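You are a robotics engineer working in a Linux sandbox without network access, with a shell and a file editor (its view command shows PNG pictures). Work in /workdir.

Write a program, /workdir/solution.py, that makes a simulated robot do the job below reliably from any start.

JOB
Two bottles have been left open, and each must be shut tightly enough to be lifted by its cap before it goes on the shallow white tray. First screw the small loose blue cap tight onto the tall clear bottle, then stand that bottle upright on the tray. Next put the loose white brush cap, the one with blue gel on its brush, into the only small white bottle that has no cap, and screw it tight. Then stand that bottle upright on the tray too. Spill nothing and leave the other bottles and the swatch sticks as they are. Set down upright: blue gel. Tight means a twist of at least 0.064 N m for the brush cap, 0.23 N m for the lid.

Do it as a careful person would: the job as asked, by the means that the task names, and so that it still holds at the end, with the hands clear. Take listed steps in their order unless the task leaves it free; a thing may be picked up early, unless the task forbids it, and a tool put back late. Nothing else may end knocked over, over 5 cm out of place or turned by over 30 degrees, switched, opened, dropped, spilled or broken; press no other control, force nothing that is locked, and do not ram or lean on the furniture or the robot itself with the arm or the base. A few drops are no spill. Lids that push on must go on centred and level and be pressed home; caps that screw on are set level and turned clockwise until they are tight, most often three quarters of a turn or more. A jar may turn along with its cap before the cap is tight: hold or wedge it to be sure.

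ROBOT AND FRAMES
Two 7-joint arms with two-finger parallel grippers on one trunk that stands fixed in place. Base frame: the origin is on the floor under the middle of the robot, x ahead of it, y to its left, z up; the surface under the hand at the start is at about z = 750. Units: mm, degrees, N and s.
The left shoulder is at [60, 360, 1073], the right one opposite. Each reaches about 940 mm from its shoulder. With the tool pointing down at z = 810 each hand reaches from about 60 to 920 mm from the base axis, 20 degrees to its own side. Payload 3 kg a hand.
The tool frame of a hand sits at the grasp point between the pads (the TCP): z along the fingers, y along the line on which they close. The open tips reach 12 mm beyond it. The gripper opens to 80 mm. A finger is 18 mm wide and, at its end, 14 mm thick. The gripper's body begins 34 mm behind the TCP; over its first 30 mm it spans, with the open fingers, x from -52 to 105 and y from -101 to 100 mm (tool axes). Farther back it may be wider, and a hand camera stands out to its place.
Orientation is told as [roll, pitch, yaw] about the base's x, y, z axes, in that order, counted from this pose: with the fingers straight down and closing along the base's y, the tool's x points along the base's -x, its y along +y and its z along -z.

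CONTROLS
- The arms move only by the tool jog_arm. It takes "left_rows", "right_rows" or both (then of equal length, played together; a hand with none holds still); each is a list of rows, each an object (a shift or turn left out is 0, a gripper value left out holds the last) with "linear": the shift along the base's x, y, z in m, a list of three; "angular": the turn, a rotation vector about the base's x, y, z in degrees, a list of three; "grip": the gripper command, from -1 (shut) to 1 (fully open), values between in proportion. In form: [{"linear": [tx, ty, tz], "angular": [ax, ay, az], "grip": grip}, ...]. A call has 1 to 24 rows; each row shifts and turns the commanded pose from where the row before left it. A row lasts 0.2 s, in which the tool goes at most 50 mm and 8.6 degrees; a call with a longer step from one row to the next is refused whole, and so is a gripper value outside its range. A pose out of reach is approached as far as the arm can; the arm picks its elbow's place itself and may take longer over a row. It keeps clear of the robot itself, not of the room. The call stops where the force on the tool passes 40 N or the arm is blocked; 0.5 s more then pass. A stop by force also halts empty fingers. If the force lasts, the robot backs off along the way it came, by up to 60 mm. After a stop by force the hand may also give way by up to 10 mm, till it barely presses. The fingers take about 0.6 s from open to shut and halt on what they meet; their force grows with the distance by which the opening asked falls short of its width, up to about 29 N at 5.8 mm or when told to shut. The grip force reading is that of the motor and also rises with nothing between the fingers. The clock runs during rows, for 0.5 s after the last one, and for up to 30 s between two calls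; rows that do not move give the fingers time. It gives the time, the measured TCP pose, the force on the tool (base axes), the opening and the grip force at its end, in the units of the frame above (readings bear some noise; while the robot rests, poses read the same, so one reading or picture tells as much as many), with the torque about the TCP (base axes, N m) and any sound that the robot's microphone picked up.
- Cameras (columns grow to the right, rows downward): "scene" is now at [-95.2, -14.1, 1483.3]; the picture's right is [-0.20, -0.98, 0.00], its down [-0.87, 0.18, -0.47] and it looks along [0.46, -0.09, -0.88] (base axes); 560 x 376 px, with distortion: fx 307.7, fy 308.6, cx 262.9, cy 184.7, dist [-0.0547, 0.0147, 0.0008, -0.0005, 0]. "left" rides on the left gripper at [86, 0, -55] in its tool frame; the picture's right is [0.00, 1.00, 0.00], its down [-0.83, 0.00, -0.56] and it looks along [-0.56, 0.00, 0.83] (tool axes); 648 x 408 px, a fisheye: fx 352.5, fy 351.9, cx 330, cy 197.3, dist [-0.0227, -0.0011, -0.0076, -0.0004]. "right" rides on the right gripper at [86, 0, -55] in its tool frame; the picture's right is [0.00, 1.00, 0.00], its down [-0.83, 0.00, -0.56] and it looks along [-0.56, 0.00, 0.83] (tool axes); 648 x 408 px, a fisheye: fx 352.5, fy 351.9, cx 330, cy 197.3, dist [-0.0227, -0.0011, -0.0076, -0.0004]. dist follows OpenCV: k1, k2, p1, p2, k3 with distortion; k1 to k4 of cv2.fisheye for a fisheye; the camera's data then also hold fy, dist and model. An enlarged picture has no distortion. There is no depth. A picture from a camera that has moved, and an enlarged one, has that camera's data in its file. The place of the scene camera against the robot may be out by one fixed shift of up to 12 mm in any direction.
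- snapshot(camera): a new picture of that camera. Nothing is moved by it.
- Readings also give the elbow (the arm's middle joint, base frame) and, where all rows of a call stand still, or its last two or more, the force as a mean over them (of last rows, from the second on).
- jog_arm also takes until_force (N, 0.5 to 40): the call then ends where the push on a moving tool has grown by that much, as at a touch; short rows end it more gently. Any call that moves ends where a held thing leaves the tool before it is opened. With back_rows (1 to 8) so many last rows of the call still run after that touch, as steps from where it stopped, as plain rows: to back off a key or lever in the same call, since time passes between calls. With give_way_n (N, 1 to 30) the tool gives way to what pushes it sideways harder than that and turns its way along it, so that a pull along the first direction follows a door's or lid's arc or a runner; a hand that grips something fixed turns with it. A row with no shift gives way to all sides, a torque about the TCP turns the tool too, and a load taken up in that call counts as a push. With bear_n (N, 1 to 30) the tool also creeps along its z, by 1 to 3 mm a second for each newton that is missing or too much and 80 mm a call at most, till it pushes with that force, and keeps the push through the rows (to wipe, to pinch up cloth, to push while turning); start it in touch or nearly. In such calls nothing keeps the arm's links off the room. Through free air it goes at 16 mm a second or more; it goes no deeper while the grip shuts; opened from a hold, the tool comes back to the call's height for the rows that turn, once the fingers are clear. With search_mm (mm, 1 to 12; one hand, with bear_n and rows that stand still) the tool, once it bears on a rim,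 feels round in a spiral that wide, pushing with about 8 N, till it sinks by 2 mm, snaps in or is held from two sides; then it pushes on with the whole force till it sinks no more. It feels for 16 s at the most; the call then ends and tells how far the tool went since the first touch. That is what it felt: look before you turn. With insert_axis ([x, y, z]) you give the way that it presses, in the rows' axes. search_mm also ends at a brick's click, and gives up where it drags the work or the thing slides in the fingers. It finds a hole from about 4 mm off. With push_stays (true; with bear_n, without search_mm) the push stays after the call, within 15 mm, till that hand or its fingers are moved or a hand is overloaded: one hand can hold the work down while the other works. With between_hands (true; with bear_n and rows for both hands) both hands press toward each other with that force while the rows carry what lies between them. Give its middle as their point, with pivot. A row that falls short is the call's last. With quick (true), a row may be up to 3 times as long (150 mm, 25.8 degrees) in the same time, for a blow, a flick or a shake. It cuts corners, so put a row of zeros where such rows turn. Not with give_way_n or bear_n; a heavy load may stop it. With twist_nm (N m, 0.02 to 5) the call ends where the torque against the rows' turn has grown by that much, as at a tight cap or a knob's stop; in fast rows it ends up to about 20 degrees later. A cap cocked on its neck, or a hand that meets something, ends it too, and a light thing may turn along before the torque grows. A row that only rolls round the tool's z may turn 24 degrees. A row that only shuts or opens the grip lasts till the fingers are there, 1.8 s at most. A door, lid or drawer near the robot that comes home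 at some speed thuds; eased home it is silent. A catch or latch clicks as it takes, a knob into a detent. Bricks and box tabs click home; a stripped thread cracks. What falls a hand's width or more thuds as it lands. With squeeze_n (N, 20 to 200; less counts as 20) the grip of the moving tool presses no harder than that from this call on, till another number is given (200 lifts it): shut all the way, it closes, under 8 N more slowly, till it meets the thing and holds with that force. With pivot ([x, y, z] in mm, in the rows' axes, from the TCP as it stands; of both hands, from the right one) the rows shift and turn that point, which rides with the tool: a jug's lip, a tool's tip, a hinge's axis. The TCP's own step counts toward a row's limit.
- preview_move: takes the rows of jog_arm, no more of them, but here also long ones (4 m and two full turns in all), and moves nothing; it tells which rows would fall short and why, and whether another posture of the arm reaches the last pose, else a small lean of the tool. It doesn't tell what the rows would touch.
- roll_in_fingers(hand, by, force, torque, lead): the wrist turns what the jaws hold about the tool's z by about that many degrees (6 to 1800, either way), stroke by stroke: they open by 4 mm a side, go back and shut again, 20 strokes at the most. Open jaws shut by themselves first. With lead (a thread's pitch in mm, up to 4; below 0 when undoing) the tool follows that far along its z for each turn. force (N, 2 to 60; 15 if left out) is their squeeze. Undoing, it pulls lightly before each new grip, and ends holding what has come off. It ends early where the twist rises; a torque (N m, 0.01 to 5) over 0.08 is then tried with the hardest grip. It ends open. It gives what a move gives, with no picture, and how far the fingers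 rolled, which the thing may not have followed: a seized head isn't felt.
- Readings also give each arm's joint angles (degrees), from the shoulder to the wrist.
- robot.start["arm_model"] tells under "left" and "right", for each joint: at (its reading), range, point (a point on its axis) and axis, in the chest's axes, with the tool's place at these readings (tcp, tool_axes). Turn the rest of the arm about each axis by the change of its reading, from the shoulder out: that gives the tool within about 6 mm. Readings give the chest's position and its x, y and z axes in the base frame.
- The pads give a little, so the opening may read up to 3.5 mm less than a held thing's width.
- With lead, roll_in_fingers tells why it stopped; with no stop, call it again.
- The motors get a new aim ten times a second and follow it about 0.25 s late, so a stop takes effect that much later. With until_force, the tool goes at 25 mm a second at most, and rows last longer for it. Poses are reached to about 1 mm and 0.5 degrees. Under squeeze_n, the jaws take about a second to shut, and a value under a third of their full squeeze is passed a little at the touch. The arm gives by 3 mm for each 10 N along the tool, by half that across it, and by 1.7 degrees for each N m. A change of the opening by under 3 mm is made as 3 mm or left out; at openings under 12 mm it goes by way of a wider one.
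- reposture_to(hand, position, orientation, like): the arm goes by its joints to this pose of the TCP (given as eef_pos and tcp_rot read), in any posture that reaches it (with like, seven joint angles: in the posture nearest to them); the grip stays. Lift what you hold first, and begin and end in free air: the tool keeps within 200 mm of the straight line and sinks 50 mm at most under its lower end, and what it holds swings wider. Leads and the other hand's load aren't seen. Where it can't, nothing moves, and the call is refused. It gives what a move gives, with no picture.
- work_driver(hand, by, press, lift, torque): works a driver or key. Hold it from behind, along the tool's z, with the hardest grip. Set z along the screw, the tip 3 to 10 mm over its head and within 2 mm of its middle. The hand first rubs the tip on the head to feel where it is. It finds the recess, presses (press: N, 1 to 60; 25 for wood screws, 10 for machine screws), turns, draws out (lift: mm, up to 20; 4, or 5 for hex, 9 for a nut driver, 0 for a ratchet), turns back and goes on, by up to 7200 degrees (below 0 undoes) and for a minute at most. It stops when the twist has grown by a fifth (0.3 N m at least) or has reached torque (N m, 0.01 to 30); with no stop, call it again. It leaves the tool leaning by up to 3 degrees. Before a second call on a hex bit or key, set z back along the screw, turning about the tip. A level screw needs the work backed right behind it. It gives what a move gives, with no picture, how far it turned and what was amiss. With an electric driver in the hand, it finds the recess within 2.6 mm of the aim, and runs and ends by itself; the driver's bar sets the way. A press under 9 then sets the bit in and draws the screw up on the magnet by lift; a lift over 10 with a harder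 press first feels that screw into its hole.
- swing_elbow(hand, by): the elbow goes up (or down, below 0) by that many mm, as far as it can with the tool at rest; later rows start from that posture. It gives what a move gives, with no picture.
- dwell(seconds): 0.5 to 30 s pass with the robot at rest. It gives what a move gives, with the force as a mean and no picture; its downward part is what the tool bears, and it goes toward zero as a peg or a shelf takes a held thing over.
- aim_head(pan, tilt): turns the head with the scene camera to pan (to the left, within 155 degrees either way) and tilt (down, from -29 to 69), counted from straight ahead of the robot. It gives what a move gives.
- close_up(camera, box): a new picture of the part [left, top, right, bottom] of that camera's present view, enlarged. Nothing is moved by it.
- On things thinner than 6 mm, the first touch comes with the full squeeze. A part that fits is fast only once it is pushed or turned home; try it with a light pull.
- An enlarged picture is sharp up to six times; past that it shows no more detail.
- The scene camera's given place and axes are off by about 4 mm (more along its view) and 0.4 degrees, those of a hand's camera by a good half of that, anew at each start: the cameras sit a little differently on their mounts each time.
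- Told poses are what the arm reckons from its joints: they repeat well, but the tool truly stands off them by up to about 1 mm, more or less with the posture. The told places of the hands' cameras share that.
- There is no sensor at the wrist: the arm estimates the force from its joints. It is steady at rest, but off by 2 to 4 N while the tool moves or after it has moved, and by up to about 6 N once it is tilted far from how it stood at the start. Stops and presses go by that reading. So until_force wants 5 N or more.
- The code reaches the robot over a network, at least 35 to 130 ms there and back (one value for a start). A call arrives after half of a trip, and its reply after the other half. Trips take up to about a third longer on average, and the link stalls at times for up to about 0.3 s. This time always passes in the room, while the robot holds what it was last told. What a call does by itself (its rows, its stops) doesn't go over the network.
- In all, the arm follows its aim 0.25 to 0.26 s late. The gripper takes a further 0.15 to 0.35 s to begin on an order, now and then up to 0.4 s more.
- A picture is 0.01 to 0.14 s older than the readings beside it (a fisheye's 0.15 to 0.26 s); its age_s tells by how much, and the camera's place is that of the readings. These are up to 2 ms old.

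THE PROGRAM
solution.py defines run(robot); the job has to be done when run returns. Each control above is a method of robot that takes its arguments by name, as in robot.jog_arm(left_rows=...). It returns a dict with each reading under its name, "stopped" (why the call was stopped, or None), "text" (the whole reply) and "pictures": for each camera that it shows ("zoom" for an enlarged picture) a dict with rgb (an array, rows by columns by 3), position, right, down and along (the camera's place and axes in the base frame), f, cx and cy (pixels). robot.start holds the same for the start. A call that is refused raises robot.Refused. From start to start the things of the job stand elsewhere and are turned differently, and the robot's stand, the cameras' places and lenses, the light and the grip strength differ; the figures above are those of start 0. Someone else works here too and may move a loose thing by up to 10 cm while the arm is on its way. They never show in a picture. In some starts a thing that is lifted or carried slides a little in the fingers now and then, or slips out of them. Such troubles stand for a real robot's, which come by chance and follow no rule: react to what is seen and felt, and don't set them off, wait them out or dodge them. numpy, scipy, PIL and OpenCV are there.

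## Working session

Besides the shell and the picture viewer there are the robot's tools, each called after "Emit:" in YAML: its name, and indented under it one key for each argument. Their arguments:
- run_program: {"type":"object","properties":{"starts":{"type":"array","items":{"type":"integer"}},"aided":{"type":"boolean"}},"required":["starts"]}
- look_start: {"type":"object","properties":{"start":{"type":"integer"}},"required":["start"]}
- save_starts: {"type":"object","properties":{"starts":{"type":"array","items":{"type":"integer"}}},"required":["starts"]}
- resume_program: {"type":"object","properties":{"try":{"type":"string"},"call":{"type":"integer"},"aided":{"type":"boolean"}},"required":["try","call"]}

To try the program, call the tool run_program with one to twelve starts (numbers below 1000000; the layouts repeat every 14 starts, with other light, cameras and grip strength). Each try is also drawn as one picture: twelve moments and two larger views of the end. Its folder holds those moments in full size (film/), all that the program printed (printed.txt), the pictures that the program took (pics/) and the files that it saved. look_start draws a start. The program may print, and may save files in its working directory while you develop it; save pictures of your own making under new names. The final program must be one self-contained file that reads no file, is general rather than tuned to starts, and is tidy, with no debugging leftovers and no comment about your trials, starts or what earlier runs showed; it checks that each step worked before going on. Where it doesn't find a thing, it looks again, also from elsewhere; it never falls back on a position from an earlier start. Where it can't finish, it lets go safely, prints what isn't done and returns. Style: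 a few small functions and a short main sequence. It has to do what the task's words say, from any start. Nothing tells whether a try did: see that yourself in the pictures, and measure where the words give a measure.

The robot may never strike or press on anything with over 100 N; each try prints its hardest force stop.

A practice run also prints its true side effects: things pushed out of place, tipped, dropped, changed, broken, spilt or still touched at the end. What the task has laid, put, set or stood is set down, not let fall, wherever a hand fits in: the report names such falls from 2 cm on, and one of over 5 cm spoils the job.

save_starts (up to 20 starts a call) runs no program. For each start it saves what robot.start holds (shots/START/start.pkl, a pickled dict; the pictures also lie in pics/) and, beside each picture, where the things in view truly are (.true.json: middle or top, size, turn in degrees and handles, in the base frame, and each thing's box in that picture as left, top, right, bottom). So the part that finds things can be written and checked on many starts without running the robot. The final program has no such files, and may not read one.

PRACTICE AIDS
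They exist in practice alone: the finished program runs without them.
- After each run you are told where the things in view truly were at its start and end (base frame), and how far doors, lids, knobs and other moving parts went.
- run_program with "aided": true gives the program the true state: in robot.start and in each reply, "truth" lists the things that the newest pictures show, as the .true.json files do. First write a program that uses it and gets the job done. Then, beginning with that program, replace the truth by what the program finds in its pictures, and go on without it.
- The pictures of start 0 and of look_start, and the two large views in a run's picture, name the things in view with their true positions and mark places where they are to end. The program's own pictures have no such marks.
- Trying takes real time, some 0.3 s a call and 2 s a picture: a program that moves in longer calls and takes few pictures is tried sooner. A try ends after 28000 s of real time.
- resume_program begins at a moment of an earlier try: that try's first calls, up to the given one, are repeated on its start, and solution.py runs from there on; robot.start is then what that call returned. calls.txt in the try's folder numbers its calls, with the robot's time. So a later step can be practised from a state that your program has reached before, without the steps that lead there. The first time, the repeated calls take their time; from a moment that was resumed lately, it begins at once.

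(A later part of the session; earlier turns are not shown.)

```bash
cd /workdir; wc -l dev/sol.py dev/hooks.py; cat dev/sol.py
```

```text
  716 dev/sol.py
   59 dev/hooks.py
  775 total
"""Screw the caps onto the clear bottle and the gel bottle and stand both on the tray.

Things are found by matching their outlines in the pictures. The left hand does
the work; the right one holds the clear bottle and lends its camera.
Lengths are in mm, angles in degrees; a pose is [x, y, z, yaw] in the base frame.
"""
import time
from collections import namedtuple
from itertools import islice

import cv2
import numpy as np
from numpy.linalg import norm
from scipy.optimize import minimize
from scipy.spatial.transform import Rotation

TABLE = 750
LID_Z = TABLE + 8           # middle of the loose lid
RING_Z = TABLE + 131        # blue ring on the clear bottle's neck
SHUT_Z = TABLE + 144        # middle of the lid once it is screwed on
BRUSH_Z = TABLE + 10.5      # axis of the lying brush cap
NECK_Z = TABLE + 47.5       # middle of the gel bottle's black neck
DISC_Z = TABLE + 78         # top of the brush cap once it is screwed on
RIM_Z = TABLE + 12          # rim of the tray
CLEAR_Z = TABLE + 230       # a hand at this height passes over everything
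HOME = {"left": (430, 500, 1080), "right": (450, -560, 1080)}
AREAS = [(400, 150), (650, 200), (400, -200), (580, -50)]
UP = np.array([0.0, 0.0, 1.0])
TOOL_DOWN = np.diag([-1.0, 1.0, -1.0])


class Trouble(Exception):
    """A step did not work."""


# ---------------------------------------------------------------- geometry

def unit(angle):
    return np.array([np.cos(np.radians(angle)), np.sin(np.radians(angle)), 0.0])


def turn(angle):
    """Matrix that turns row vectors about the vertical."""
    return np.array([unit(angle), unit(angle + 90), UP])


def at(point, z):
    return np.array([point[0], point[1], z], float)


def apart(a, b):
    return np.hypot(a[0] - b[0], a[1] - b[1])


def heading(a, b):
    return np.degrees(np.arctan2(b[1] - a[1], b[0] - a[0]))


def wrist(yaw):
    """The same yaw within the left wrist's range."""
    return (yaw + 255) % 360 - 255


def inside(tray, point):
    """How far a point lies inside the tray's rim."""
    return min((95, 75) - abs(turn(tray[3]) @ (point[:3] - tray[:3]))[:2])


def lathe(*circles):
    """Points of an upright round body, given as (radius, height) pairs."""
    return np.array([r * unit(a) + z * UP for r, z in circles for a in range(0, 360, 10)])


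def lying(*circles):
    return lathe(*circles)[:, [2, 0, 1]]


# A part is (cue, sign, points): a convex body that shows more (+1) or less (-1) of
# the cue than what is around it. grain is the size of the search grid's cells.
Shape = namedtuple("Shape", "name parts least grain yaws", defaults=(1, (0,)))
LID = Shape("blue lid", [("blue", 1, lathe((13.9, -8), (13.9, 7), (12.9, 8)))], 0.42, 1.5)
SHUT = Shape("shut clear bottle", [("blue", 1, lathe((13.6, -13.8), (13.9, 7), (12.9, 8)))], 0.42, 1.5)
RING = Shape("open clear bottle", [("blue", 1, lathe((13.5, -0.8), (13.9, 0), (13.5, 0.8))),
                                   ("blue", -1, lathe((10, 0)))], 0.26)
NECK = Shape("open gel bottle", [("dark", 1, lathe((6.7, -6), (6.7, 2.5), (6.1, 5.5)))], 0.45)
DISC = Shape("shut gel bottle", [("blue", 1, lathe((6.3, 0)))], 0.52)
BRUSH = Shape("brush cap", [("light", 1, lying((8.1, -35), (9.1, -34), (9.1, 0))),
                            ("blue", 1, lying((2, 1), (2, 27.3))),
                            ("dark", 1, lying((2.4, 27.4), (2.4, 34.3)))], 0.22, 1, range(0, 360, 8))
TIP = Shape("brush tip", [("blue", 1, lathe((2.1, 7), (2.1, 22))),
                          ("dark", 1, lathe((2, 0), (2, 7)))], 0.22, 0.6)
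TRAY = Shape("tray", [("pale", 1, np.vstack([lathe((12, 0)) + (x, y, 0) for x in (-83.5, 83.5)
                                             for y in (-63.5, 63.5)]))], 0.52, 3, range(0, 180, 3))


# ---------------------------------------------------------------- seeing

def project(camera, points):
    """Pixels at which a camera sees points."""
    axes = np.array([camera["right"], camera["down"], camera["along"]])
    x, y, z = np.moveaxis((points - np.asarray(camera["position"])) @ axes.T, -1, 0)
    r, k = np.hypot(x, y) + 1e-9, camera.get("dist", ())
    t, k = (np.arctan2(r, z), k) if camera.get("model") == "fisheye" else (r / np.maximum(z, 1), k[:2])
    t = t * (1 + sum(c * t ** (2 * i + 2) for i, c in enumerate(k))) / r
    return np.float32(np.stack([camera["f"] * t * x + camera["cx"],
                                camera.get("fy", camera["f"]) * t * y + camera["cy"]], -1))


class View:
    """A picture, split into cues that depend little on brightness and colour cast."""

    def __init__(self, picture, shift):
        self.eye = np.asarray(picture["position"]) + shift
        self.camera = dict(picture, position=self.eye)
        log = np.log(cv2.GaussianBlur(np.float32(picture["rgb"]), (0, 0), 0.7) + 10)
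        tint = log - log.mean(2, keepdims=True)
        r, g, b = np.moveaxis(tint - np.median(tint, axis=(0, 1)), -1, 0)
        low, high = log.min(2), log.max(2)
        patch = cv2.getStructuringElement(cv2.MORPH_ELLIPSE, (21, 21))
        self.cues = {"blue": np.clip(np.minimum(b - r, 4 * np.minimum(g - r, b - g)) / 0.35 - 0.3, 0, 1),
                     "dark": np.clip((np.median(high) - high) / 0.7 - 0.4, 0, 1),
                     "light": 2 * low,
                     "pale": cv2.morphologyEx(3 * low, cv2.MORPH_CLOSE, patch)}

    def sample(self, cue, pixels):
        return cv2.remap(self.cues[cue], np.float32(pixels), None, cv2.INTER_LINEAR, borderValue=np.nan)

    def contrasts(self, shape, pose, band):
        """For each part, how much its cue drops across its outline within a band."""
        reach = max(band * shape.grain * self.camera["f"] / norm(pose[:3] - self.eye), 2.5)
        steps = np.linspace(-1, 1, 16)
        weights = -np.sin(3 * steps) / 5
        result = []
        for cue, sign, points in shape.parts:
            hull = cv2.convexHull(project(self.camera, points @ turn(pose[3]) + pose[:3]))[:, 0]
            hull = np.vstack([hull, hull[:1]])
            way = np.r_[0, np.cumsum(norm(np.diff(hull, axis=0), axis=1))]
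            marks = np.linspace(0, way[-1], 120, endpoint=False)
            line = np.stack([np.interp(marks, way, h) for h in hull.T], -1)
            out = (np.roll(line, -1, 0) - np.roll(line, 1, 0))[:, ::-1] * (1, -1)
            out *= reach / (norm(out, axis=1, keepdims=True) + 1e-9)
            across = self.sample(cue, line[:, None] + steps[:, None] * out[:, None])
            result.append(np.nan_to_num(np.tanh(sign * across @ weights)).mean())
        return np.array(result)

    def guesses(self, shape, near, radius, plane):
        """The few poses on a grid in a plane at which the shape's edges match best."""
        flat = np.linalg.inv(np.vstack([plane, near[:3] - self.eye]))[:, :2] / shape.grain
        size = int(max(norm(points @ flat, axis=1).max() for _, _, points in shape.parts)) + 6
        half = radius + size * shape.grain
        cells = np.dstack(np.meshgrid(*[np.arange(-half, half, shape.grain)] * 2))
        grid = cells @ plane + near[:3]
        pixels = project(self.camera, grid)
        match = np.zeros((len(shape.yaws), *cells.shape[:2]), np.float32)
        for cue, sign, points in shape.parts:
            edges = np.nan_to_num(np.gradient(cv2.GaussianBlur(self.sample(cue, pixels), (0, 0), 1.2)))
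            edges *= sign / (np.hypot(*edges) + 0.1)
            for i, yaw in enumerate(shape.yaws):
                corners = cv2.convexHull(np.int32(np.round(points @ turn(yaw) @ flat + size)))
                mask = cv2.fillConvexPoly(np.zeros((2 * size + 1, 2 * size + 1), np.float32), corners, 1)
                slopes = np.gradient(mask)
                match[i] += sum(cv2.filter2D(e, -1, s) for e, s in zip(edges, slopes)) / np.hypot(*slopes).sum()
        best = match.max(0) * (norm(cells, axis=2) <= radius)
        peaks = zip(*np.nonzero((best == cv2.dilate(best, np.ones((size, size)))) & (best > 0.05)))
        return [np.r_[grid[v, u], shape.yaws[match[:, v, u].argmax()]]
                for v, u in sorted(peaks, key=lambda peak: -best[peak])[:6]]

    def refine(self, shape, pose, plane):
        """Shift and turn a guess till its outer outlines fit; gives (score, pose)."""
        outer = shape._replace(parts=[part for part in shape.parts if part[1] > 0])
        free = np.vstack([np.c_[plane, (0, 0)], (0, 0, 0, 1)])[:2 + (len(shape.yaws) > 1)]
        for band in (4, 1.3):
            simplex = np.eye(len(free) + 1, len(free), -1) * band * shape.grain / 2
            fit = minimize(lambda q: -np.mean(self.contrasts(outer, pose + q @ free, band)), simplex[0],
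                           method="Nelder-Mead", options={"initial_simplex": simplex, "xatol": 0.03})
            pose = pose + fit.x @ free
        return min(self.contrasts(shape, pose, 4) + self.contrasts(shape, pose, 1.3)) / 2, pose

    def find(self, shape, near, radius, upright=False):
        """(score, pose) of the best match in the level plane through `near`, or in the upright one."""
        plane = turn(heading(self.eye, near))[1:] if upright else np.eye(3)[:2]
        fits = [self.refine(shape, guess, plane) for guess in self.guesses(shape, near, radius, plane)]
        return max((fit for fit in fits if fit[0] >= shape.least), key=lambda fit: fit[0], default=(0, None))


# ---------------------------------------------------------------- the robot

class Arm:
    """One arm; it keeps count of the pose that it has been told to take."""

    def __init__(self, cell, side):
        self.cell, self.side, self.posture = cell, side, None
        self.holding = None     # while a thing is held: the hand's pose at which it last rested
        self.aim, self.aim_turn, self.angles = self.position, self.rotation, self.read("tcp_rot")[1:]

    def read(self, name):
        return np.array(self.cell.readings[f"{self.side}_{name}"], float)

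    @property
    def position(self):
        return self.read("eef_pos")

    @property
    def rotation(self):
        return Rotation.from_euler("xyz", self.read("tcp_rot"), degrees=True)

    @property
    def axes(self):
        return self.rotation.as_matrix() @ TOOL_DOWN

    def jog(self, rows, **options):
        return self.cell.call("jog_arm", **{f"{self.side}_rows": rows}, **options)["stopped"]

    def go(self, to=None, pitch=None, yaw=None, step=45, swing=8, **options):
        """Move in a straight line; tells whether the touch asked for ended the move."""
        to = self.aim if to is None else np.array(to[:3], float)
        goal = [old if new is None else new for old, new in zip(self.angles, (pitch, yaw))]
        count = int(max(norm(to - self.aim) / step, norm(goal - self.angles) / swing)) + 1
        angles = np.linspace(self.angles, goal, count + 1)
        turns = [self.aim_turn, *Rotation.from_euler("yz", angles[1:], degrees=True)]
        rows = [{"linear": list((to - self.aim) / count / 1000), "angular": list((b * a.inv()).as_rotvec(degrees=True))}
                for a, b in zip(turns, turns[1:])]
        stopped = None
        while rows and not stopped:
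            stopped, rows = self.jog(rows[:24], **options), rows[24:]
        misses = [np.degrees((t * self.rotation.inv()).magnitude()) for t in turns]
        self.aim = self.position if stopped or norm(self.position - to) > 2 else to
        self.angles = angles[np.argmin(misses) if misses[-1] > 4 else -1]
        self.aim_turn = self.rotation if misses[-1] > (4 if self.holding else 1) else turns[-1]
        if self.holding and self.read("grip_width") < 10:
            self.holding = None
            raise Trouble("a thing slipped out of the fingers")
        if stopped and (not options or "limit" in stopped):
            raise Trouble(f"the {self.side} arm was stopped: {stopped}")
        if not stopped and (norm(self.position - to) > 40 or misses[-1] > 10):
            raise Trouble(f"the {self.side} arm does not reach {to.round()}")
        return bool(stopped)

    def rise(self, by, **options):
        return self.go(self.aim + by * UP, **options)

    def travel(self, to, pitch=0, yaw=0):
        """Go up, over and down to a pose."""
        self.go(at(self.aim, max(self.aim[2], CLEAR_Z)))
        self.go(at(to, max(to[2], CLEAR_Z)), pitch, yaw)
        self.go(to)

    def settle(self, to, step=15):
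        """Go to a point and nudge away what the joints' friction leaves."""
        self.go(to, step=step)
        for _ in range(6):
            if norm(to - self.position) < 0.55:
                break
            self.go(self.aim + 0.7 * (to - self.position))

    def open(self, width):
        self.holding = None
        self.jog([{"grip": width / 40 - 1}])

    def grasp(self, to, width):
        """Shut the fingers at a point on a thing of a known width."""
        self.settle(to, step=10)
        self.jog([{"grip": -1}])
        if not width - 4.5 < self.read("grip_width") < width + 2:
            raise Trouble(f"the {self.side} hand missed its grip")
        self.mark_rest()

    def mark_rest(self):
        self.holding = (self.position, *self.angles)

    def put_back(self):
        """Set what is held back where it last rested, and let go of it."""
        if self.holding:
            point, pitch, yaw = self.holding
            if apart(self.aim, point) > 10 and self.side == "left":
                self.travel(point + 15 * UP, pitch, yaw)
            if self.aim[2] > point[2] + 2:
                self.go(at(self.aim, point[2]), step=3, until_force=6)
        self.open(min(self.read("grip_width") + 20, 80))

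    def park(self):
        """Draw back from the work and go out of the scene camera's way, always in one posture."""
        if self.aim[2] < CLEAR_Z:
            self.go(self.aim - self.axes[:, 2] * (110 if self.angles[0] > 60 else 40), step=20)
        self.travel(HOME[self.side])
        if self.posture is None:
            self.posture = self.read("joint angles")
        if max(abs(self.read("joint angles") - self.posture)) > 20:
            self.cell.call("reposture_to", hand=self.side, position=list(HOME[self.side]),
                           orientation=[0, 0, 0], like=list(self.posture))


class Cell:
    """The robot, its cameras, and where the things were last seen."""

    def __init__(self, robot):
        self.robot, self.readings, self.places = robot, robot.start, {}
        self.left, self.right = Arm(self, "left"), Arm(self, "right")
        self.shifts = {name: np.zeros(3) for name in ("left", "right", "scene")}
        self.mounts = {name: (robot.start["pictures"][name], *self.frame(name)) for name in ("left", "right")}
        self.call("aim_head", pan=0, tilt=55)
        self.mounts["scene"] = (self.call("snapshot", camera="scene")["pictures"]["scene"], *self.frame("scene"))

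    def call(self, control, **arguments):
        reply = getattr(self.robot, control)(**arguments)
        if "left_eef_pos" in reply:
            self.readings = reply
        return reply

< truncated lines 314-345 >
..."""
    fits = [cell.view("scene", at(area, z), 210).find(shape, at(area, z), 300) for area in AREAS]
    return max(fits, key=lambda fit: fit[0])[1]


def likely_spots(cell, shape, z):
    if shape.name in cell.places:
        yield cell.places[shape.name]
    seen = None if shape is BRUSH else survey(cell, shape, z)
    if seen is not None:
        yield seen
    yield from AREAS


def locate(cell, shape, z):
    """Search from high up with the left hand's camera, spot by spot."""
    for spot in likely_spots(cell, shape, z):
        cell.left.travel(at(spot, max(CLEAR_Z, z + 140)), 20, 0)
        pose = cell.find("left", shape, at(spot, z), 200)
        pose = pose if pose is None else cell.find("left", shape, pose)
        if pose is not None:
            cell.places[shape.name] = pose
            return pose
    raise Trouble(f"the {shape.name} is nowhere to be seen")


def hover(cell, shape, z, stance):
    """Bring the left hand to stance(pose) and give the thing's pose as seen from there."""
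    pose = cell.places.get(shape.name)
    for _ in range(4):
        pose = locate(cell, shape, z) if pose is None else pose
        cell.left.travel(*stance(pose))
        seen = cell.find("left", shape, pose)
        if seen is not None and apart(seen, pose) < 8 and unit(seen[3]) @ unit(pose[3]) > 0.99:
            cell.places[shape.name] = seen
            return seen
        pose = seen
    raise Trouble(f"the {shape.name} is not where it seemed to be")


def sights(cell, shape, pose, stations):
    """Look at a thing from (yaw, setback) stations; yields (point, ray, tool axes) where it shows."""
    for yaw, setback in stations:
        cell.left.go(pose[:3] + 50 * UP + setback * unit(yaw))
        cell.left.go(yaw=yaw, swing=20)
        view = cell.view("left", pose, 35)
        seen = view.find(shape, pose, 15)[1]
        if seen is not None:
            yield seen[:3], seen[:3] - view.eye, cell.left.axes


def pinpoint(cell, shape, z):
    """Hover over a cap and measure its place and height from two sides that are free of glare."""
    pose = cell.places[shape.name]
    for _ in range(3):
        if apart(cell.left.aim, pose) > 20:
            cell.left.travel(pose[:3] + 50 * UP, 0, -170)
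        cell.left.go(at(cell.left.aim, pose[2] + 50))
        pair = list(islice(sights(cell, shape, pose, [(-170, 0), (-50, 0), (40, 0), (-110, 0)]), 2))
        if len(pair) == 2:
            (a, ray_a, _), (b, ray_b, _) = pair
            s, t = np.linalg.lstsq(np.c_[ray_a, -ray_b], b - a, rcond=None)[0]
            if norm(a + s * ray_a - b - t * ray_b) < 4:
                cell.places[shape.name] = np.r_[(a + s * ray_a + b + t * ray_b) / 2, 0]
                return cell.places[shape.name]
        pose = locate(cell, shape, z)
    raise Trouble(f"the {shape.name} is not where it seemed to be")


def calibrate(cell):
    """Measure on the clear bottle's ring how far the left and the scene camera are off."""
    ring = hover(cell, RING, RING_Z, lambda p: (p[:3] + 50 * UP + 60 * unit(20), 0, 20))
    views = list(sights(cell, RING, ring, [(20, 60), (20, 0), (-160, 0), (-160, 60)]))
    if len(views) < 4:
        raise Trouble("the clear bottle went out of sight")
    rows = np.vstack([np.c_[np.eye(2), np.c_[-np.eye(2), ray[:2] / ray[2]] @ axes] for _, ray, axes in views])
    fit, misfit = np.linalg.lstsq(rows, np.concatenate([point[:2] for point, _, _ in views]), rcond=None)[:2]
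    cell.left.park()
    ring = np.r_[fit[:2], RING_Z, 0]
    seen = cell.find("scene", RING, ring, 30)
    if misfit[0] > 2 or norm(fit[2:]) > 10 or seen is None:
        raise Trouble("the views of the clear bottle disagree")
    cell.shifts["left"] += fit[2:]
    cell.shifts["scene"] += (ring - seen)[:3]
    cell.places[RING.name] = ring


def find_tray(cell):
    """The tray's pose; the arms are parked for this."""
    tray = survey(cell, TRAY, RIM_Z)
    return locate(cell, TRAY, RIM_Z) if tray is None else tray


# ---------------------------------------------------------------- the clear bottle

def approach_way(bottle):
    return heading((330, -400), bottle)


def hold_bottle(cell, shape):
    """Take the clear bottle from the side with the right hand, watching that it stays put."""
    cell.right.open(80)
    for _ in range(3):
        top = cell.places[shape.name]
        way = approach_way(top)
        for back, z in ((130, CLEAR_Z), (130, TABLE + 100), (90, TABLE + 72), (50, TABLE + 71)):
            cell.right.go(at(top, z) - back * unit(way), 90, way - 180)
            seen = cell.find("scene", shape, top, 30)
            if seen is None or apart(seen, top) > 5:
                break
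        else:
            return cell.right.grasp(at(top, z), 56)
        cell.right.park()
        locate(cell, shape, top[2])
        cell.left.park()
    raise Trouble("the clear bottle does not stay put")


def beyond(lid, ring):
    """Whether the left hand can take the lid while the right one holds the bottle."""
    return (lid - ring)[:3] @ unit(approach_way(ring)) > 60


def make_room(cell, lid, tray):
    """Ease the held bottle away from the lid where the left hand would not fit between them."""
    ring, right = cell.places[RING.name], cell.right
    for spot in (ring[:3] + far * unit(angle) for far in range(10, 130, 10) for angle in range(0, 360, 20)):
        away = (spot - ring[:3]) @ unit(heading(lid, ring)) >= 0
        if away and apart(spot, lid) > 105 and inside(tray, spot) < -38 and spot[0] >= min(ring[0], lid[0], tray[0]):
            right.rise(3)
            right.go(right.aim + spot - ring[:3], step=8)
            right.rise(-3)
            right.mark_rest()
            cell.places[RING.name] = np.r_[spot, 0]
            return
    raise Trouble("there is no room to take the lid")


def pick_lid(cell):
    """Take the lid from above; gives its middle in the tool's frame."""
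    left, ring = cell.left, cell.places[RING.name]

    def stance(lid):
        if apart(lid, ring) < 95 or (cell.right.holding and not beyond(lid, ring)):
            raise Trouble("the lid lies too near the bottle")
        return lid[:3] + 42 * UP, 0, wrist(heading(lid, ring))

    left.open(48)
    lid = hover(cell, LID, LID_Z, stance)
    left.grasp(lid[:3] + 6.5 * UP, 28)
    held = left.axes.T @ (lid[:3] - left.position) * (1, 0, 1)
    left.go(at(left.aim, RING_Z + 65), step=20)
    return held


def seat_lid(cell, held):
    """Lower the lid over the neck till it rests on the thread."""
    left, ring = cell.left, cell.places[RING.name]

    def seated():
        lid = cell.find("left", LID._replace(least=0.2), left.position + left.axes @ held, 10, upright=True)
        return lid is not None and lid[2] < SHUT_Z + 7

    left.go(at(ring, left.aim[2]), step=25)
    left.go(yaw=50, swing=20)
    for _ in range(3):
        left.settle(at(ring, RING_Z + 62))
        ring = cell.find("left", RING, ring)
        if ring is None:
            raise Trouble("the clear bottle's neck is not under the lid")
        left.settle(at(ring, SHUT_Z + 21) - left.axes @ held)
        left.rise(-26, step=3, until_force=6)
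        if not seated():
            left.go(bear_n=6, search_mm=4)
        if seated():
            return left.mark_rest()
    raise Trouble("the lid does not go over the neck")


def put_lid_on(cell):
    calibrate(cell)
    tray, lid = find_tray(cell), locate(cell, LID, LID_Z)
    cell.left.park()
    if apart(lid, cell.places[RING.name]) < 100:
        hold_bottle(cell, RING)
        make_room(cell, lid, tray)
    if not beyond(lid, cell.places[RING.name]):
        clear_hands(cell)
    elif not cell.right.holding:
        hold_bottle(cell, RING)
    held = pick_lid(cell)
    if not cell.right.holding:
        cell.left.park()
        hold_bottle(cell, RING)
    seat_lid(cell, held)
    cell.places[SHUT.name] = np.r_[at(cell.places[RING.name], SHUT_Z), 0]


def regrasp_lid(cell, yaw):
    left = cell.left
    left.open(45)
    left.go(at(left.aim, max(left.aim[2], SHUT_Z + 45)))
    left.go(at(cell.places[SHUT.name], SHUT_Z + 45), yaw=yaw)
    lid = cell.find("left", SHUT, at(left.position, SHUT_Z + 1))
    if lid is None:
        raise Trouble("the lid is not on the neck")
    left.grasp(at(lid, SHUT_Z + 7), 28)


def tighten_lid(cell):
    """Turn the lid back a little, then on in small steps till both hands feel that it is tight."""
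    left, right, twists = cell.left, cell.right, []
    if not right.holding:
        hold_bottle(cell, SHUT)
        regrasp_lid(cell, 10)
        left.go(yaw=50, swing=6, bear_n=5)
    while len(twists) < 10 or np.mean(twists[-5:-1]) - np.median(twists) < 0.3:
        if len(twists) > 200:
            raise Trouble("the lid does not get tight")
        if left.angles[1] < -140:
            regrasp_lid(cell, 20)
        left.go(yaw=left.angles[1] - 4, bear_n=5)
        twists.append((left.read("moment")[2] - right.read("moment")[2]) / 2)
    clear_hands(cell)


# ---------------------------------------------------------------- the gel bottle

def pick_brush(cell):
    """Take the lying cap aslant and swing it upright; gives its tip in the tool's frame."""
    left = cell.left

    def grip_point(pose):
        return pose[:3] - 18 * unit(pose[3]) + 8 * UP

    left.open(32)
    brush = hover(cell, BRUSH, BRUSH_Z, lambda p: (grip_point(p) + 30 * UP, 40, wrist(p[3] - 180)))
    left.go(grip_point(brush) + 25 * UP, yaw=wrist(brush[3] - 180))
    left.grasp(grip_point(brush), 18.5)
    held = left.axes.T @ (brush[:3] + 34.3 * unit(brush[3]) - left.position) * (1, 0, 1)
    left.go(at(left.aim, TABLE + 150), step=20)
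    left.go(pitch=-50)
    return held


def tip_offset(cell, neck, held):
    """From the neck to the brush's tip, by the two hands' cameras, which look at right angles."""
    offset = np.zeros(3)
    for name in ("right", "left"):
        view = cell.view(name, neck[:3] + 20 * UP, 40)
        seen = view.find(NECK._replace(least=0.3), neck, 10, upright=True)[1]
        tip = view.find(TIP, cell.left.position + cell.left.axes @ held, 14, upright=True)[1]
        if seen is None or tip is None:
            raise Trouble("the brush is not over the gel bottle's neck")
        across = unit(heading(view.eye, neck) + 90)
        offset += across * (across @ (tip - seen)[:3])
        offset[2] = tip[2] - seen[2]
    return offset


def insert_brush(cell, neck, held, yaw=-48):
    """Thread the brush into the neck and leave the cap resting on it."""
    left, right = cell.left, cell.right
    left.go(yaw=yaw)
    left.go(at(neck[:3] - left.axes @ held, left.aim[2]), step=25)
    over = at(neck, NECK_Z + 20) - left.axes @ held
    left.go(over, step=20)
    right.travel(at(neck, CLEAR_Z) - 200 * unit(yaw + 90), -20, yaw + 90)
    for miss in [0 * UP] + [1.2 * unit(angle) for angle in range(0, 360, 60)]:
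        left.settle(over)
        for _ in range(4):
            error = tip_offset(cell, neck, held) - miss - 15 * UP
            if norm(error[:2]) < 0.6 and abs(error[2]) < 2:
                break
            left.settle(left.position - error)
        over = left.position - error
        if not left.rise(-22, step=3, until_force=6):
            break
    else:
        raise Trouble("the brush does not go into the neck")
    left.rise(-36, step=3, until_force=6)
    if over[2] - left.position[2] < 40:
        raise Trouble("the brush sticks in the neck")
    right.park()
    left.open(34)
    left.go(left.aim - 40 * left.axes[:, 2], step=15)
    cell.places[DISC.name] = np.r_[at(neck, DISC_Z + 4), 0]


def put_brush_in(cell):
    neck = hover(cell, NECK, NECK_Z, lambda p: (p[:3] + 55 * UP, 0, -150))
    cell.places.setdefault(BRUSH.name, neck)
    locate(cell, BRUSH, BRUSH_Z)
    insert_brush(cell, neck, pick_brush(cell))


def tighten_brush(cell):
    """Screw the cap down, pressing ever harder so that the mat holds the bottle against the twist."""
    left = cell.left
    left.open(36)
    top = pinpoint(cell, DISC, DISC_Z)
    for press, by in ((8, 270), (8, 270), (8, 120), (15, 90), (28, 90)):
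        left.go(yaw=60, swing=20)
        left.grasp(at(top, DISC_Z - 8), 18.5)
        left.go(yaw=60 - by, swing=6, bear_n=press)
        left.open(36)
        cell.places[DISC.name] = np.r_[at(left.position, top[2]), 0]
        top = pinpoint(cell, DISC, DISC_Z)
    if abs(top[2] - DISC_Z) > 2:
        raise Trouble("the brush cap has not gone down its thread")


# ---------------------------------------------------------------- the tray

def stand_on_tray(cell, shape, z, grip, width, along, radius):
    """Carry a shut bottle by its cap to its end of the tray, and see that it stands there."""
    left = cell.left
    left.park()
    tray = find_tray(cell)
    way = unit(tray[3]) * np.sign(unit(tray[3]) @ (-0.5, -1, 0))
    spot = tray[:3] + along * way
    left.open(width + 20)
    cap = pinpoint(cell, shape, z)
    left.go(yaw=wrist(heading((0, 0), way)) if shape is DISC else -60, swing=20)
    left.grasp(cap[:3] + grip * UP, width)
    left.go(at(left.aim, z + grip + 21), step=8)
    if shape is DISC and inside(tray, cap) < -100:
        left.go(left.aim - (100, 0, 0), step=15)
        lead = 150 * unit(heading(spot, left.aim))
        left.go(at(spot + lead - way * max(lead @ way + 10, 0), left.aim[2]), step=15)
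    left.go(at(spot, left.aim[2]), step=10)
    if not left.rise(-28, step=3, until_force=6):
        raise Trouble(f"the {shape.name} did not come along with its cap")
    left.open(width + 24)
    cell.places[shape.name] = np.r_[at(spot, z + 4), 0]
    cap = pinpoint(cell, shape, z + 4)
    left.park()
    if abs(cap[2] - z - 3.5) > 3 or inside(find_tray(cell), cap) < radius:
        raise Trouble(f"the {shape.name} does not stand on the tray")


def place_clear_bottle(cell):
    stand_on_tray(cell, SHUT, SHUT_Z, grip=3, width=28, along=45, radius=28)


def place_gel_bottle(cell):
    stand_on_tray(cell, DISC, DISC_Z, grip=-8, width=18.5, along=-54, radius=17)


# ---------------------------------------------------------------- the job

def clear_hands(cell):
    for arm in (cell.left, cell.right):
        arm.put_back()
        arm.park()


def run(robot):
    cell = Cell(robot)
    steps = [("put the lid on the clear bottle", put_lid_on),
             ("screw the lid tight", tighten_lid),
             ("stand the clear bottle on the tray", place_clear_bottle),
             ("put the brush cap into the gel bottle", put_brush_in),
             ("screw the brush cap tight", tighten_brush),
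             ("stand the gel bottle on the tray", place_gel_bottle)]
    clear_hands(cell)
    failures = 0
    while steps and failures < 3:
        try:
            steps[0][1](cell)
            steps, failures = steps[1:], 0
        except (Trouble, robot.Refused) as trouble:
            print(f"Could not {steps[0][0]}: {trouble}.")
            failures += 1
            clear_hands(cell)
    print("Not done: " + "; ".join(name for name, _ in steps) + "." if steps else "Both bottles are shut and on the tray.")
```

```bash
cd /workdir; cat dev/hooks.py; cat dev/ed.py; cat dev/summ.py; cat dev/lg.sh; cat dev/dbg.py; ls runs | tail -20
```

```text
# ======== practice add-on ========
import json as _json, sys as _sys, traceback as _tb
np.set_printoptions(precision=1, suppress=True, linewidth=200)
_LOG = open('log.txt', 'w'); _S = dict(n=0, T={}, cell=None, meta=[])
_NAMES = {'lid': 'lid', 'cleanser refill bottle': 'bottle', 'white swatch tray': 'tray', 'blue gel bottle': 'gel', 'brush cap': 'brush'}
_OF = {'blue lid': 'lid', 'shut clear bottle': 'lid', 'open clear bottle': 'bottle', 'open gel bottle': 'gel', 'shut gel bottle': 'brush', 'brush cap': 'brush', 'brush tip': 'brush', 'tray': 'tray'}
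def _log(*a): print(_S['n'], _S['cell'].readings['clock'], *a, file=_LOG, flush=True)
def _where():
    return '/'.join([f.name for f in _tb.extract_stack() if f.filename == _where.__code__.co_filename and not f.name.startswith(('_', '<')) and f.name not in ('run', 'find', 'view', 'call', 'jog', 'go', 'rise', 'likely_spots', 'stand_on_tray', 'shut_clear_bottle', 'put_brush_in', 'attempt')][-3:])
def _true(k):
    t = _S['T'].get(k)
    return '' if t is None else '| %s %s y%d t%d' % (k, t['centre'], t['yaw'], t['tilt'])
def _note(o):
    T = _S['T']
    for t in o.get('truth', []):
        if t['name'] == 'blue gel bottle': _S.setdefault('g0', np.array(t['centre']))
    for t in o.get('truth', []):
        k = _NAMES.get(t['name']); c = np.array(t['centre'])
        if k is None: continue
        if k == 'brush' and 'g0' in _S and abs(c[2] - 793) < 2 and min(norm((c - _S['g0'])[:2] - q) for q in [(27,-57),(39,-110),(71,65),(124,129),(111,194),(134,-11),(136,-161)]) < 15: continue
        T[k] = t
_call = Cell.call
def _c(self, control, **k):
    if _S['cell'] is None: _S['cell'] = self; _note(self.robot.start)
    o = _call(self, control, **k); _S['n'] += 1; _note(o)
    x = [l for l in o['text'].split('\n') if not l.startswith(('left', 'right', 'chest', 'head', 'clock', 'taken', 'stops so far')) and 'times;' not in l and 'changed by as much' not in l]
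    if x: _log('TEXT', control, _where(), str(x)[:260])
    if o.get('pictures'):
        _S['meta'].append(dict(n=_S['n'], tag=_where(), cam=k.get('camera'), T=dict(_S['T']))); _json.dump(_S['meta'], open('meta.json', 'w'))
    if 'until_force' in k: _log('TOUCH', _where(), bool(o['stopped']), o['left_eef_pos'], o['left_ft_force'], _true('lid' if 'clear_b' in _where() or 'lid' in _where() else 'brush'))
    if 'search_mm' in k: _log('SEARCH', o['left_eef_pos'], o['left_ft_force'], o['stopped'], _true('lid'), _true('brush'))
    elif k.get('bear_n', 0) > 5: _log('BEAR', k['bear_n'], o['left_eef_pos'], o['left_ft_force'], _true('brush'), _true('gel'))
    if k.get('bear_n', 0) == 5: _log('TWIST', o['left_tcp_rot'][2], o['left_eef_pos'][2], o['left_moment'][2], o['right_moment'][2], _true('lid'), _true('bottle'))
    return o
Cell.call = _c
_find = View.find
def _f(self, shape, near, radius, upright=False):
    s, p = _find(self, shape._replace(least=0), near, radius, upright)
    ok = s >= shape.least
    if ok or 'survey' not in _where(): _log('SEE ' if ok else 'MISS', _where(), shape.name, '%.2f' % s, p, _true(_OF.get(shape.name)))
    return (s, p) if ok else (0, None)
View.find = _f
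def _wrap(name, extra=lambda cell: ''):
    f = globals().get(name)
    if f is None: return
    def _w(cell, *a, **k):
        r = f(cell, *a, **k); _log('RET ', name, r, extra(cell)); return r
    globals()[name] = _w
for _n in ('pinpoint', 'pick_lid', 'pick_brush', 'tip_offset', 'height_on_axis'): _wrap(_n)
_wrap('calibrate', lambda c: (c.shifts['left'], c.shifts['scene'], c.places[RING.name], _true('bottle')))
_grasp = Arm.grasp
def _g(self, *a, **k):
    try: return _grasp(self, *a, **k)
    finally: _log('GRIP', _where(), self.position, self.read('grip_width'), self.read('grasp_force'))
Arm.grasp = _g
def _ti(self, *a): Exception.__init__(self, *a); _log('TROUBLE', _where(), *a)
Trouble.__init__ = _ti
import re
class Ed:
    def __init__(s,f='dev/sol.py'): s.f=f; s.t=open(f).read()
    def sub(s,a,b):
        assert s.t.count(a)==1,(s.t.count(a),a); s.t=s.t.replace(a,b)
    def fn(s,name,new):
        m=re.search(r'^( *)(def|class) '+name+r'\b.*?(?=^\n*(?! {0,0}\1 )\n* *[^ \n]|\Z)',s.t,re.S|re.M) if False else None
        L=s.t.split('\n'); idx=[i for i,l in enumerate(L) if re.match(r' *(def|class) '+name+r'\b',l)]; assert len(idx)==1,(name,idx)
        i=idx[0]; ind=len(L[i])-len(L[i].lstrip()); j=i+1
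        while j<len(L) and (not L[j].strip() or len(L[j])-len(L[j].lstrip())>ind): j+=1
        if new.strip():
            while not L[j-1].strip(): j-=1
            L[i:j]=new.strip('\n').split('\n')
        else: L[i:j]=[]
        s.t='\n'.join(L)
    def save(s):
        open(s.f,'w').write(s.t); compile(s.t,s.f,'exec')
        open('solution.py','w').write(open('dev/sol.py').read()+open('dev/hooks.py').read())
import sys,glob,re
for r in sorted(glob.glob('runs/'+sys.argv[1]+'_*'),key=lambda r:int(r.split('start')[1])):
    L=open(r+'/log.txt').read().split('\n'); g=lambda k:[l for l in L if k in l]
    tw=g('TWIST'); rel=lambda l:(lambda y:(int(y[1])-int(y[0])) if len(y)==2 else 0)(re.findall(r' y(-?\d+)',l))
    be=g('BEAR')
    pp=[l.split('[')[1].split()[2] for l in g('RET  pinpoint')]
    print(r[9:],'search',len(g('SEARCH')),'lidturn',(rel(tw[-1])-rel(tw[0])+4)%360 if tw else None,'n',len(tw),'gelrel',rel(be[-1])%360 if be else None,'tips',len(g('RET  tip_off')),'ins',[l.split('[')[1].split(']')[0].split()[-1] for l in g('TOUCH insert')],'z',*pp,'miss',len(g('MISS')))
    for l in g('TROUBLE')[:4]+[l for l in g('TEXT') if 'first touch' not in l][:4]: print('     ',l[:200])
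grep -v -E "TWIST|survey|hold_bottle open|SEE .*locate|SEE .*hover|SEE .*sight" $1/log.txt | cut -c1-${3:-190} | awk -v n=${2:-0} '$1>=n'
import sys,glob,time,json; sys.path.insert(0,'dev')
from pics import files,one; from mont import mont
from sol import *
np.set_printoptions(precision=2,suppress=True,linewidth=200)
def pics(run,key=''):
    out=[]
    for m,f in zip(json.load(open(run+'/meta.json')),files(run)):
        if key in m['tag']: p=one(f); p['meta']=m; out.append(p)
    return out
def draw(v,shape,pose,im=None,col=(255,255,0)):
    im=v.camera['rgb'].copy() if im is None else im
    if pose is None: return im
    for cue,sign,pts in shape.parts:
        P=cv2.convexHull(project(v.camera,pts@turn(pose[3])+pose[:3]))
        cv2.polylines(im,[np.round(P*16).astype(np.int32)],True,col,1,cv2.LINE_AA,4)
    return im
def cue(v,name): return cv2.cvtColor(np.uint8(np.clip(v.cues[name],0,1)*255),cv2.COLOR_GRAY2RGB)
012_start3
012_start4
012_start5
012_start6
012_start7
012_start8
012_start9
013_start0
013_start11
014_start0
015_start11
016_start0
017_start11
018_start5
019_start100
019_start101
019_start102
019_start103
019_start104
019_start105
```

```bash
cd /workdir; sed -n 310,350p dev/sol.py; python3 dev/summ.py 019
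```

```text
    def frame(self, name):
        """Origin and axes of what a camera is mounted on."""
        arm = getattr(self, name, None)
        return (arm.position, arm.axes) if arm else (np.zeros(3), np.eye(3))

    def view(self, name, point, half):
        """A picture of the surroundings of a point, enlarged where they are small."""
        time.sleep(0.4)     # pictures lag behind the readings
        (origin, axes), (first, first_origin, first_axes) = self.frame(name), self.mounts[name]
        moved = axes @ first_axes.T
        camera = dict(first, position=origin + moved @ (first["position"] - first_origin),
                      **{axis: moved @ first[axis] for axis in ("right", "down", "along")})
        size = np.array(first["rgb"].shape[1::-1])
        reach = max(half * camera["f"] / norm(point[:3] - camera["position"]), 32)
        if reach > 0.4 * size[1]:
            picture = self.call("snapshot", camera=name)["pictures"][name]
        else:
            middle = np.clip(project(camera, point[:3]), reach, size - reach)
            box = [int(edge) for edge in (*(middle - reach), *(middle + reach))]
            picture = self.call("close_up", camera=name, box=box)["pictures"]["zoom"]
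        return View(picture, axes @ self.shifts[name])

    def find(self, name, shape, near, radius=15, upright=False):
        """A thing's pose as a camera sees it now, or None."""
        size = max(norm(points, axis=1).max() for _, _, points in shape.parts)
        return self.view(name, near, radius + size + 8).find(shape, near, radius, upright)[1]


# ---------------------------------------------------------------- finding things

def survey(cell, shape, z):
    """The scene camera's best match on the whole table, or None."""
    fits = [cell.view("scene", at(area, z), 210).find(shape, at(area, z), 300) for area in AREAS]
    return max(fits, key=lambda fit: fit[0])[1]


def likely_spots(cell, shape, z):
    if shape.name in cell.places:
        yield cell.places[shape.name]
    seen = None if shape is BRUSH else survey(cell, shape, z)
    if seen is not None:
start100 search 1 lidturn 270 n 71 gelrel 149 tips 2 ins ['841.5', '814.6'] z 893.8 893.6 897.7 832.1 830.5 828.3 828.4 828.4 828.3 828.1 830.9 miss 4
      207 233.0 TROUBLE place_clear_bottle a thing slipped out of the fingers
      309 372.1 TROUBLE pick_brush a thing slipped out of the fingers
      207 233.0 TEXT jog_arm place_clear_bottle ['stopped in row 12 (left hand): the held thing left the tool; the commanded pose is now the measured one']
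      309 372.1 TEXT jog_arm pick_brush ['stopped in row 6 (left hand): the held thing left the tool; the commanded pose is now the measured one']
start101 search 1 lidturn 271 n 70 gelrel 150 tips 4 ins ['843.5', '816.6'] z 893.6 897.8 832.2 830.7 828.7 828.3 828.5 828.5 828.4 831.3 miss 0
start102 search 1 lidturn 270 n 70 gelrel 150 tips 2 ins ['843.1', '816.4'] z 893.8 897.7 832.4 830.2 828.5 828.4 828.4 828.3 828.6 831.1 miss 0
start103 search 1 lidturn 270 n 68 gelrel 149 tips 2 ins ['839.9', '813.8'] z 893.7 897.6 832.3 830.3 828.5 828.1 828.1 828.6 828.4 831.2 miss 0
start104 search 1 lidturn 271 n 70 gelrel 148 tips 2 ins ['841.9', '821.8'] z 894. 898.4 832.6 830.9 828.9 829.1 829. 828.9 828.7 828.6 831.8 miss 0
      402 479.9 TROUBLE place_gel_bottle a thing slipped out of the fingers
      402 479.9 TEXT jog_arm place_gel_bottle ['stopped in row 3 (left hand): the held thing left the tool; the commanded pose is now the measured one']
start105 search 1 lidturn 271 n 68 gelrel 149 tips 3 ins ['844.3', '817.8'] z 893.8 897.7 832.2 830.4 828.7 828.6 828.7 828.7 828.4 828.4 831.3 miss 0
      402 519.2 TROUBLE place_gel_bottle a thing slipped out of the fingers
      402 519.2 TEXT jog_arm place_gel_bottle ['stopped in row 3 (left hand): the held thing left the tool; the commanded pose is now the measured one']
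```

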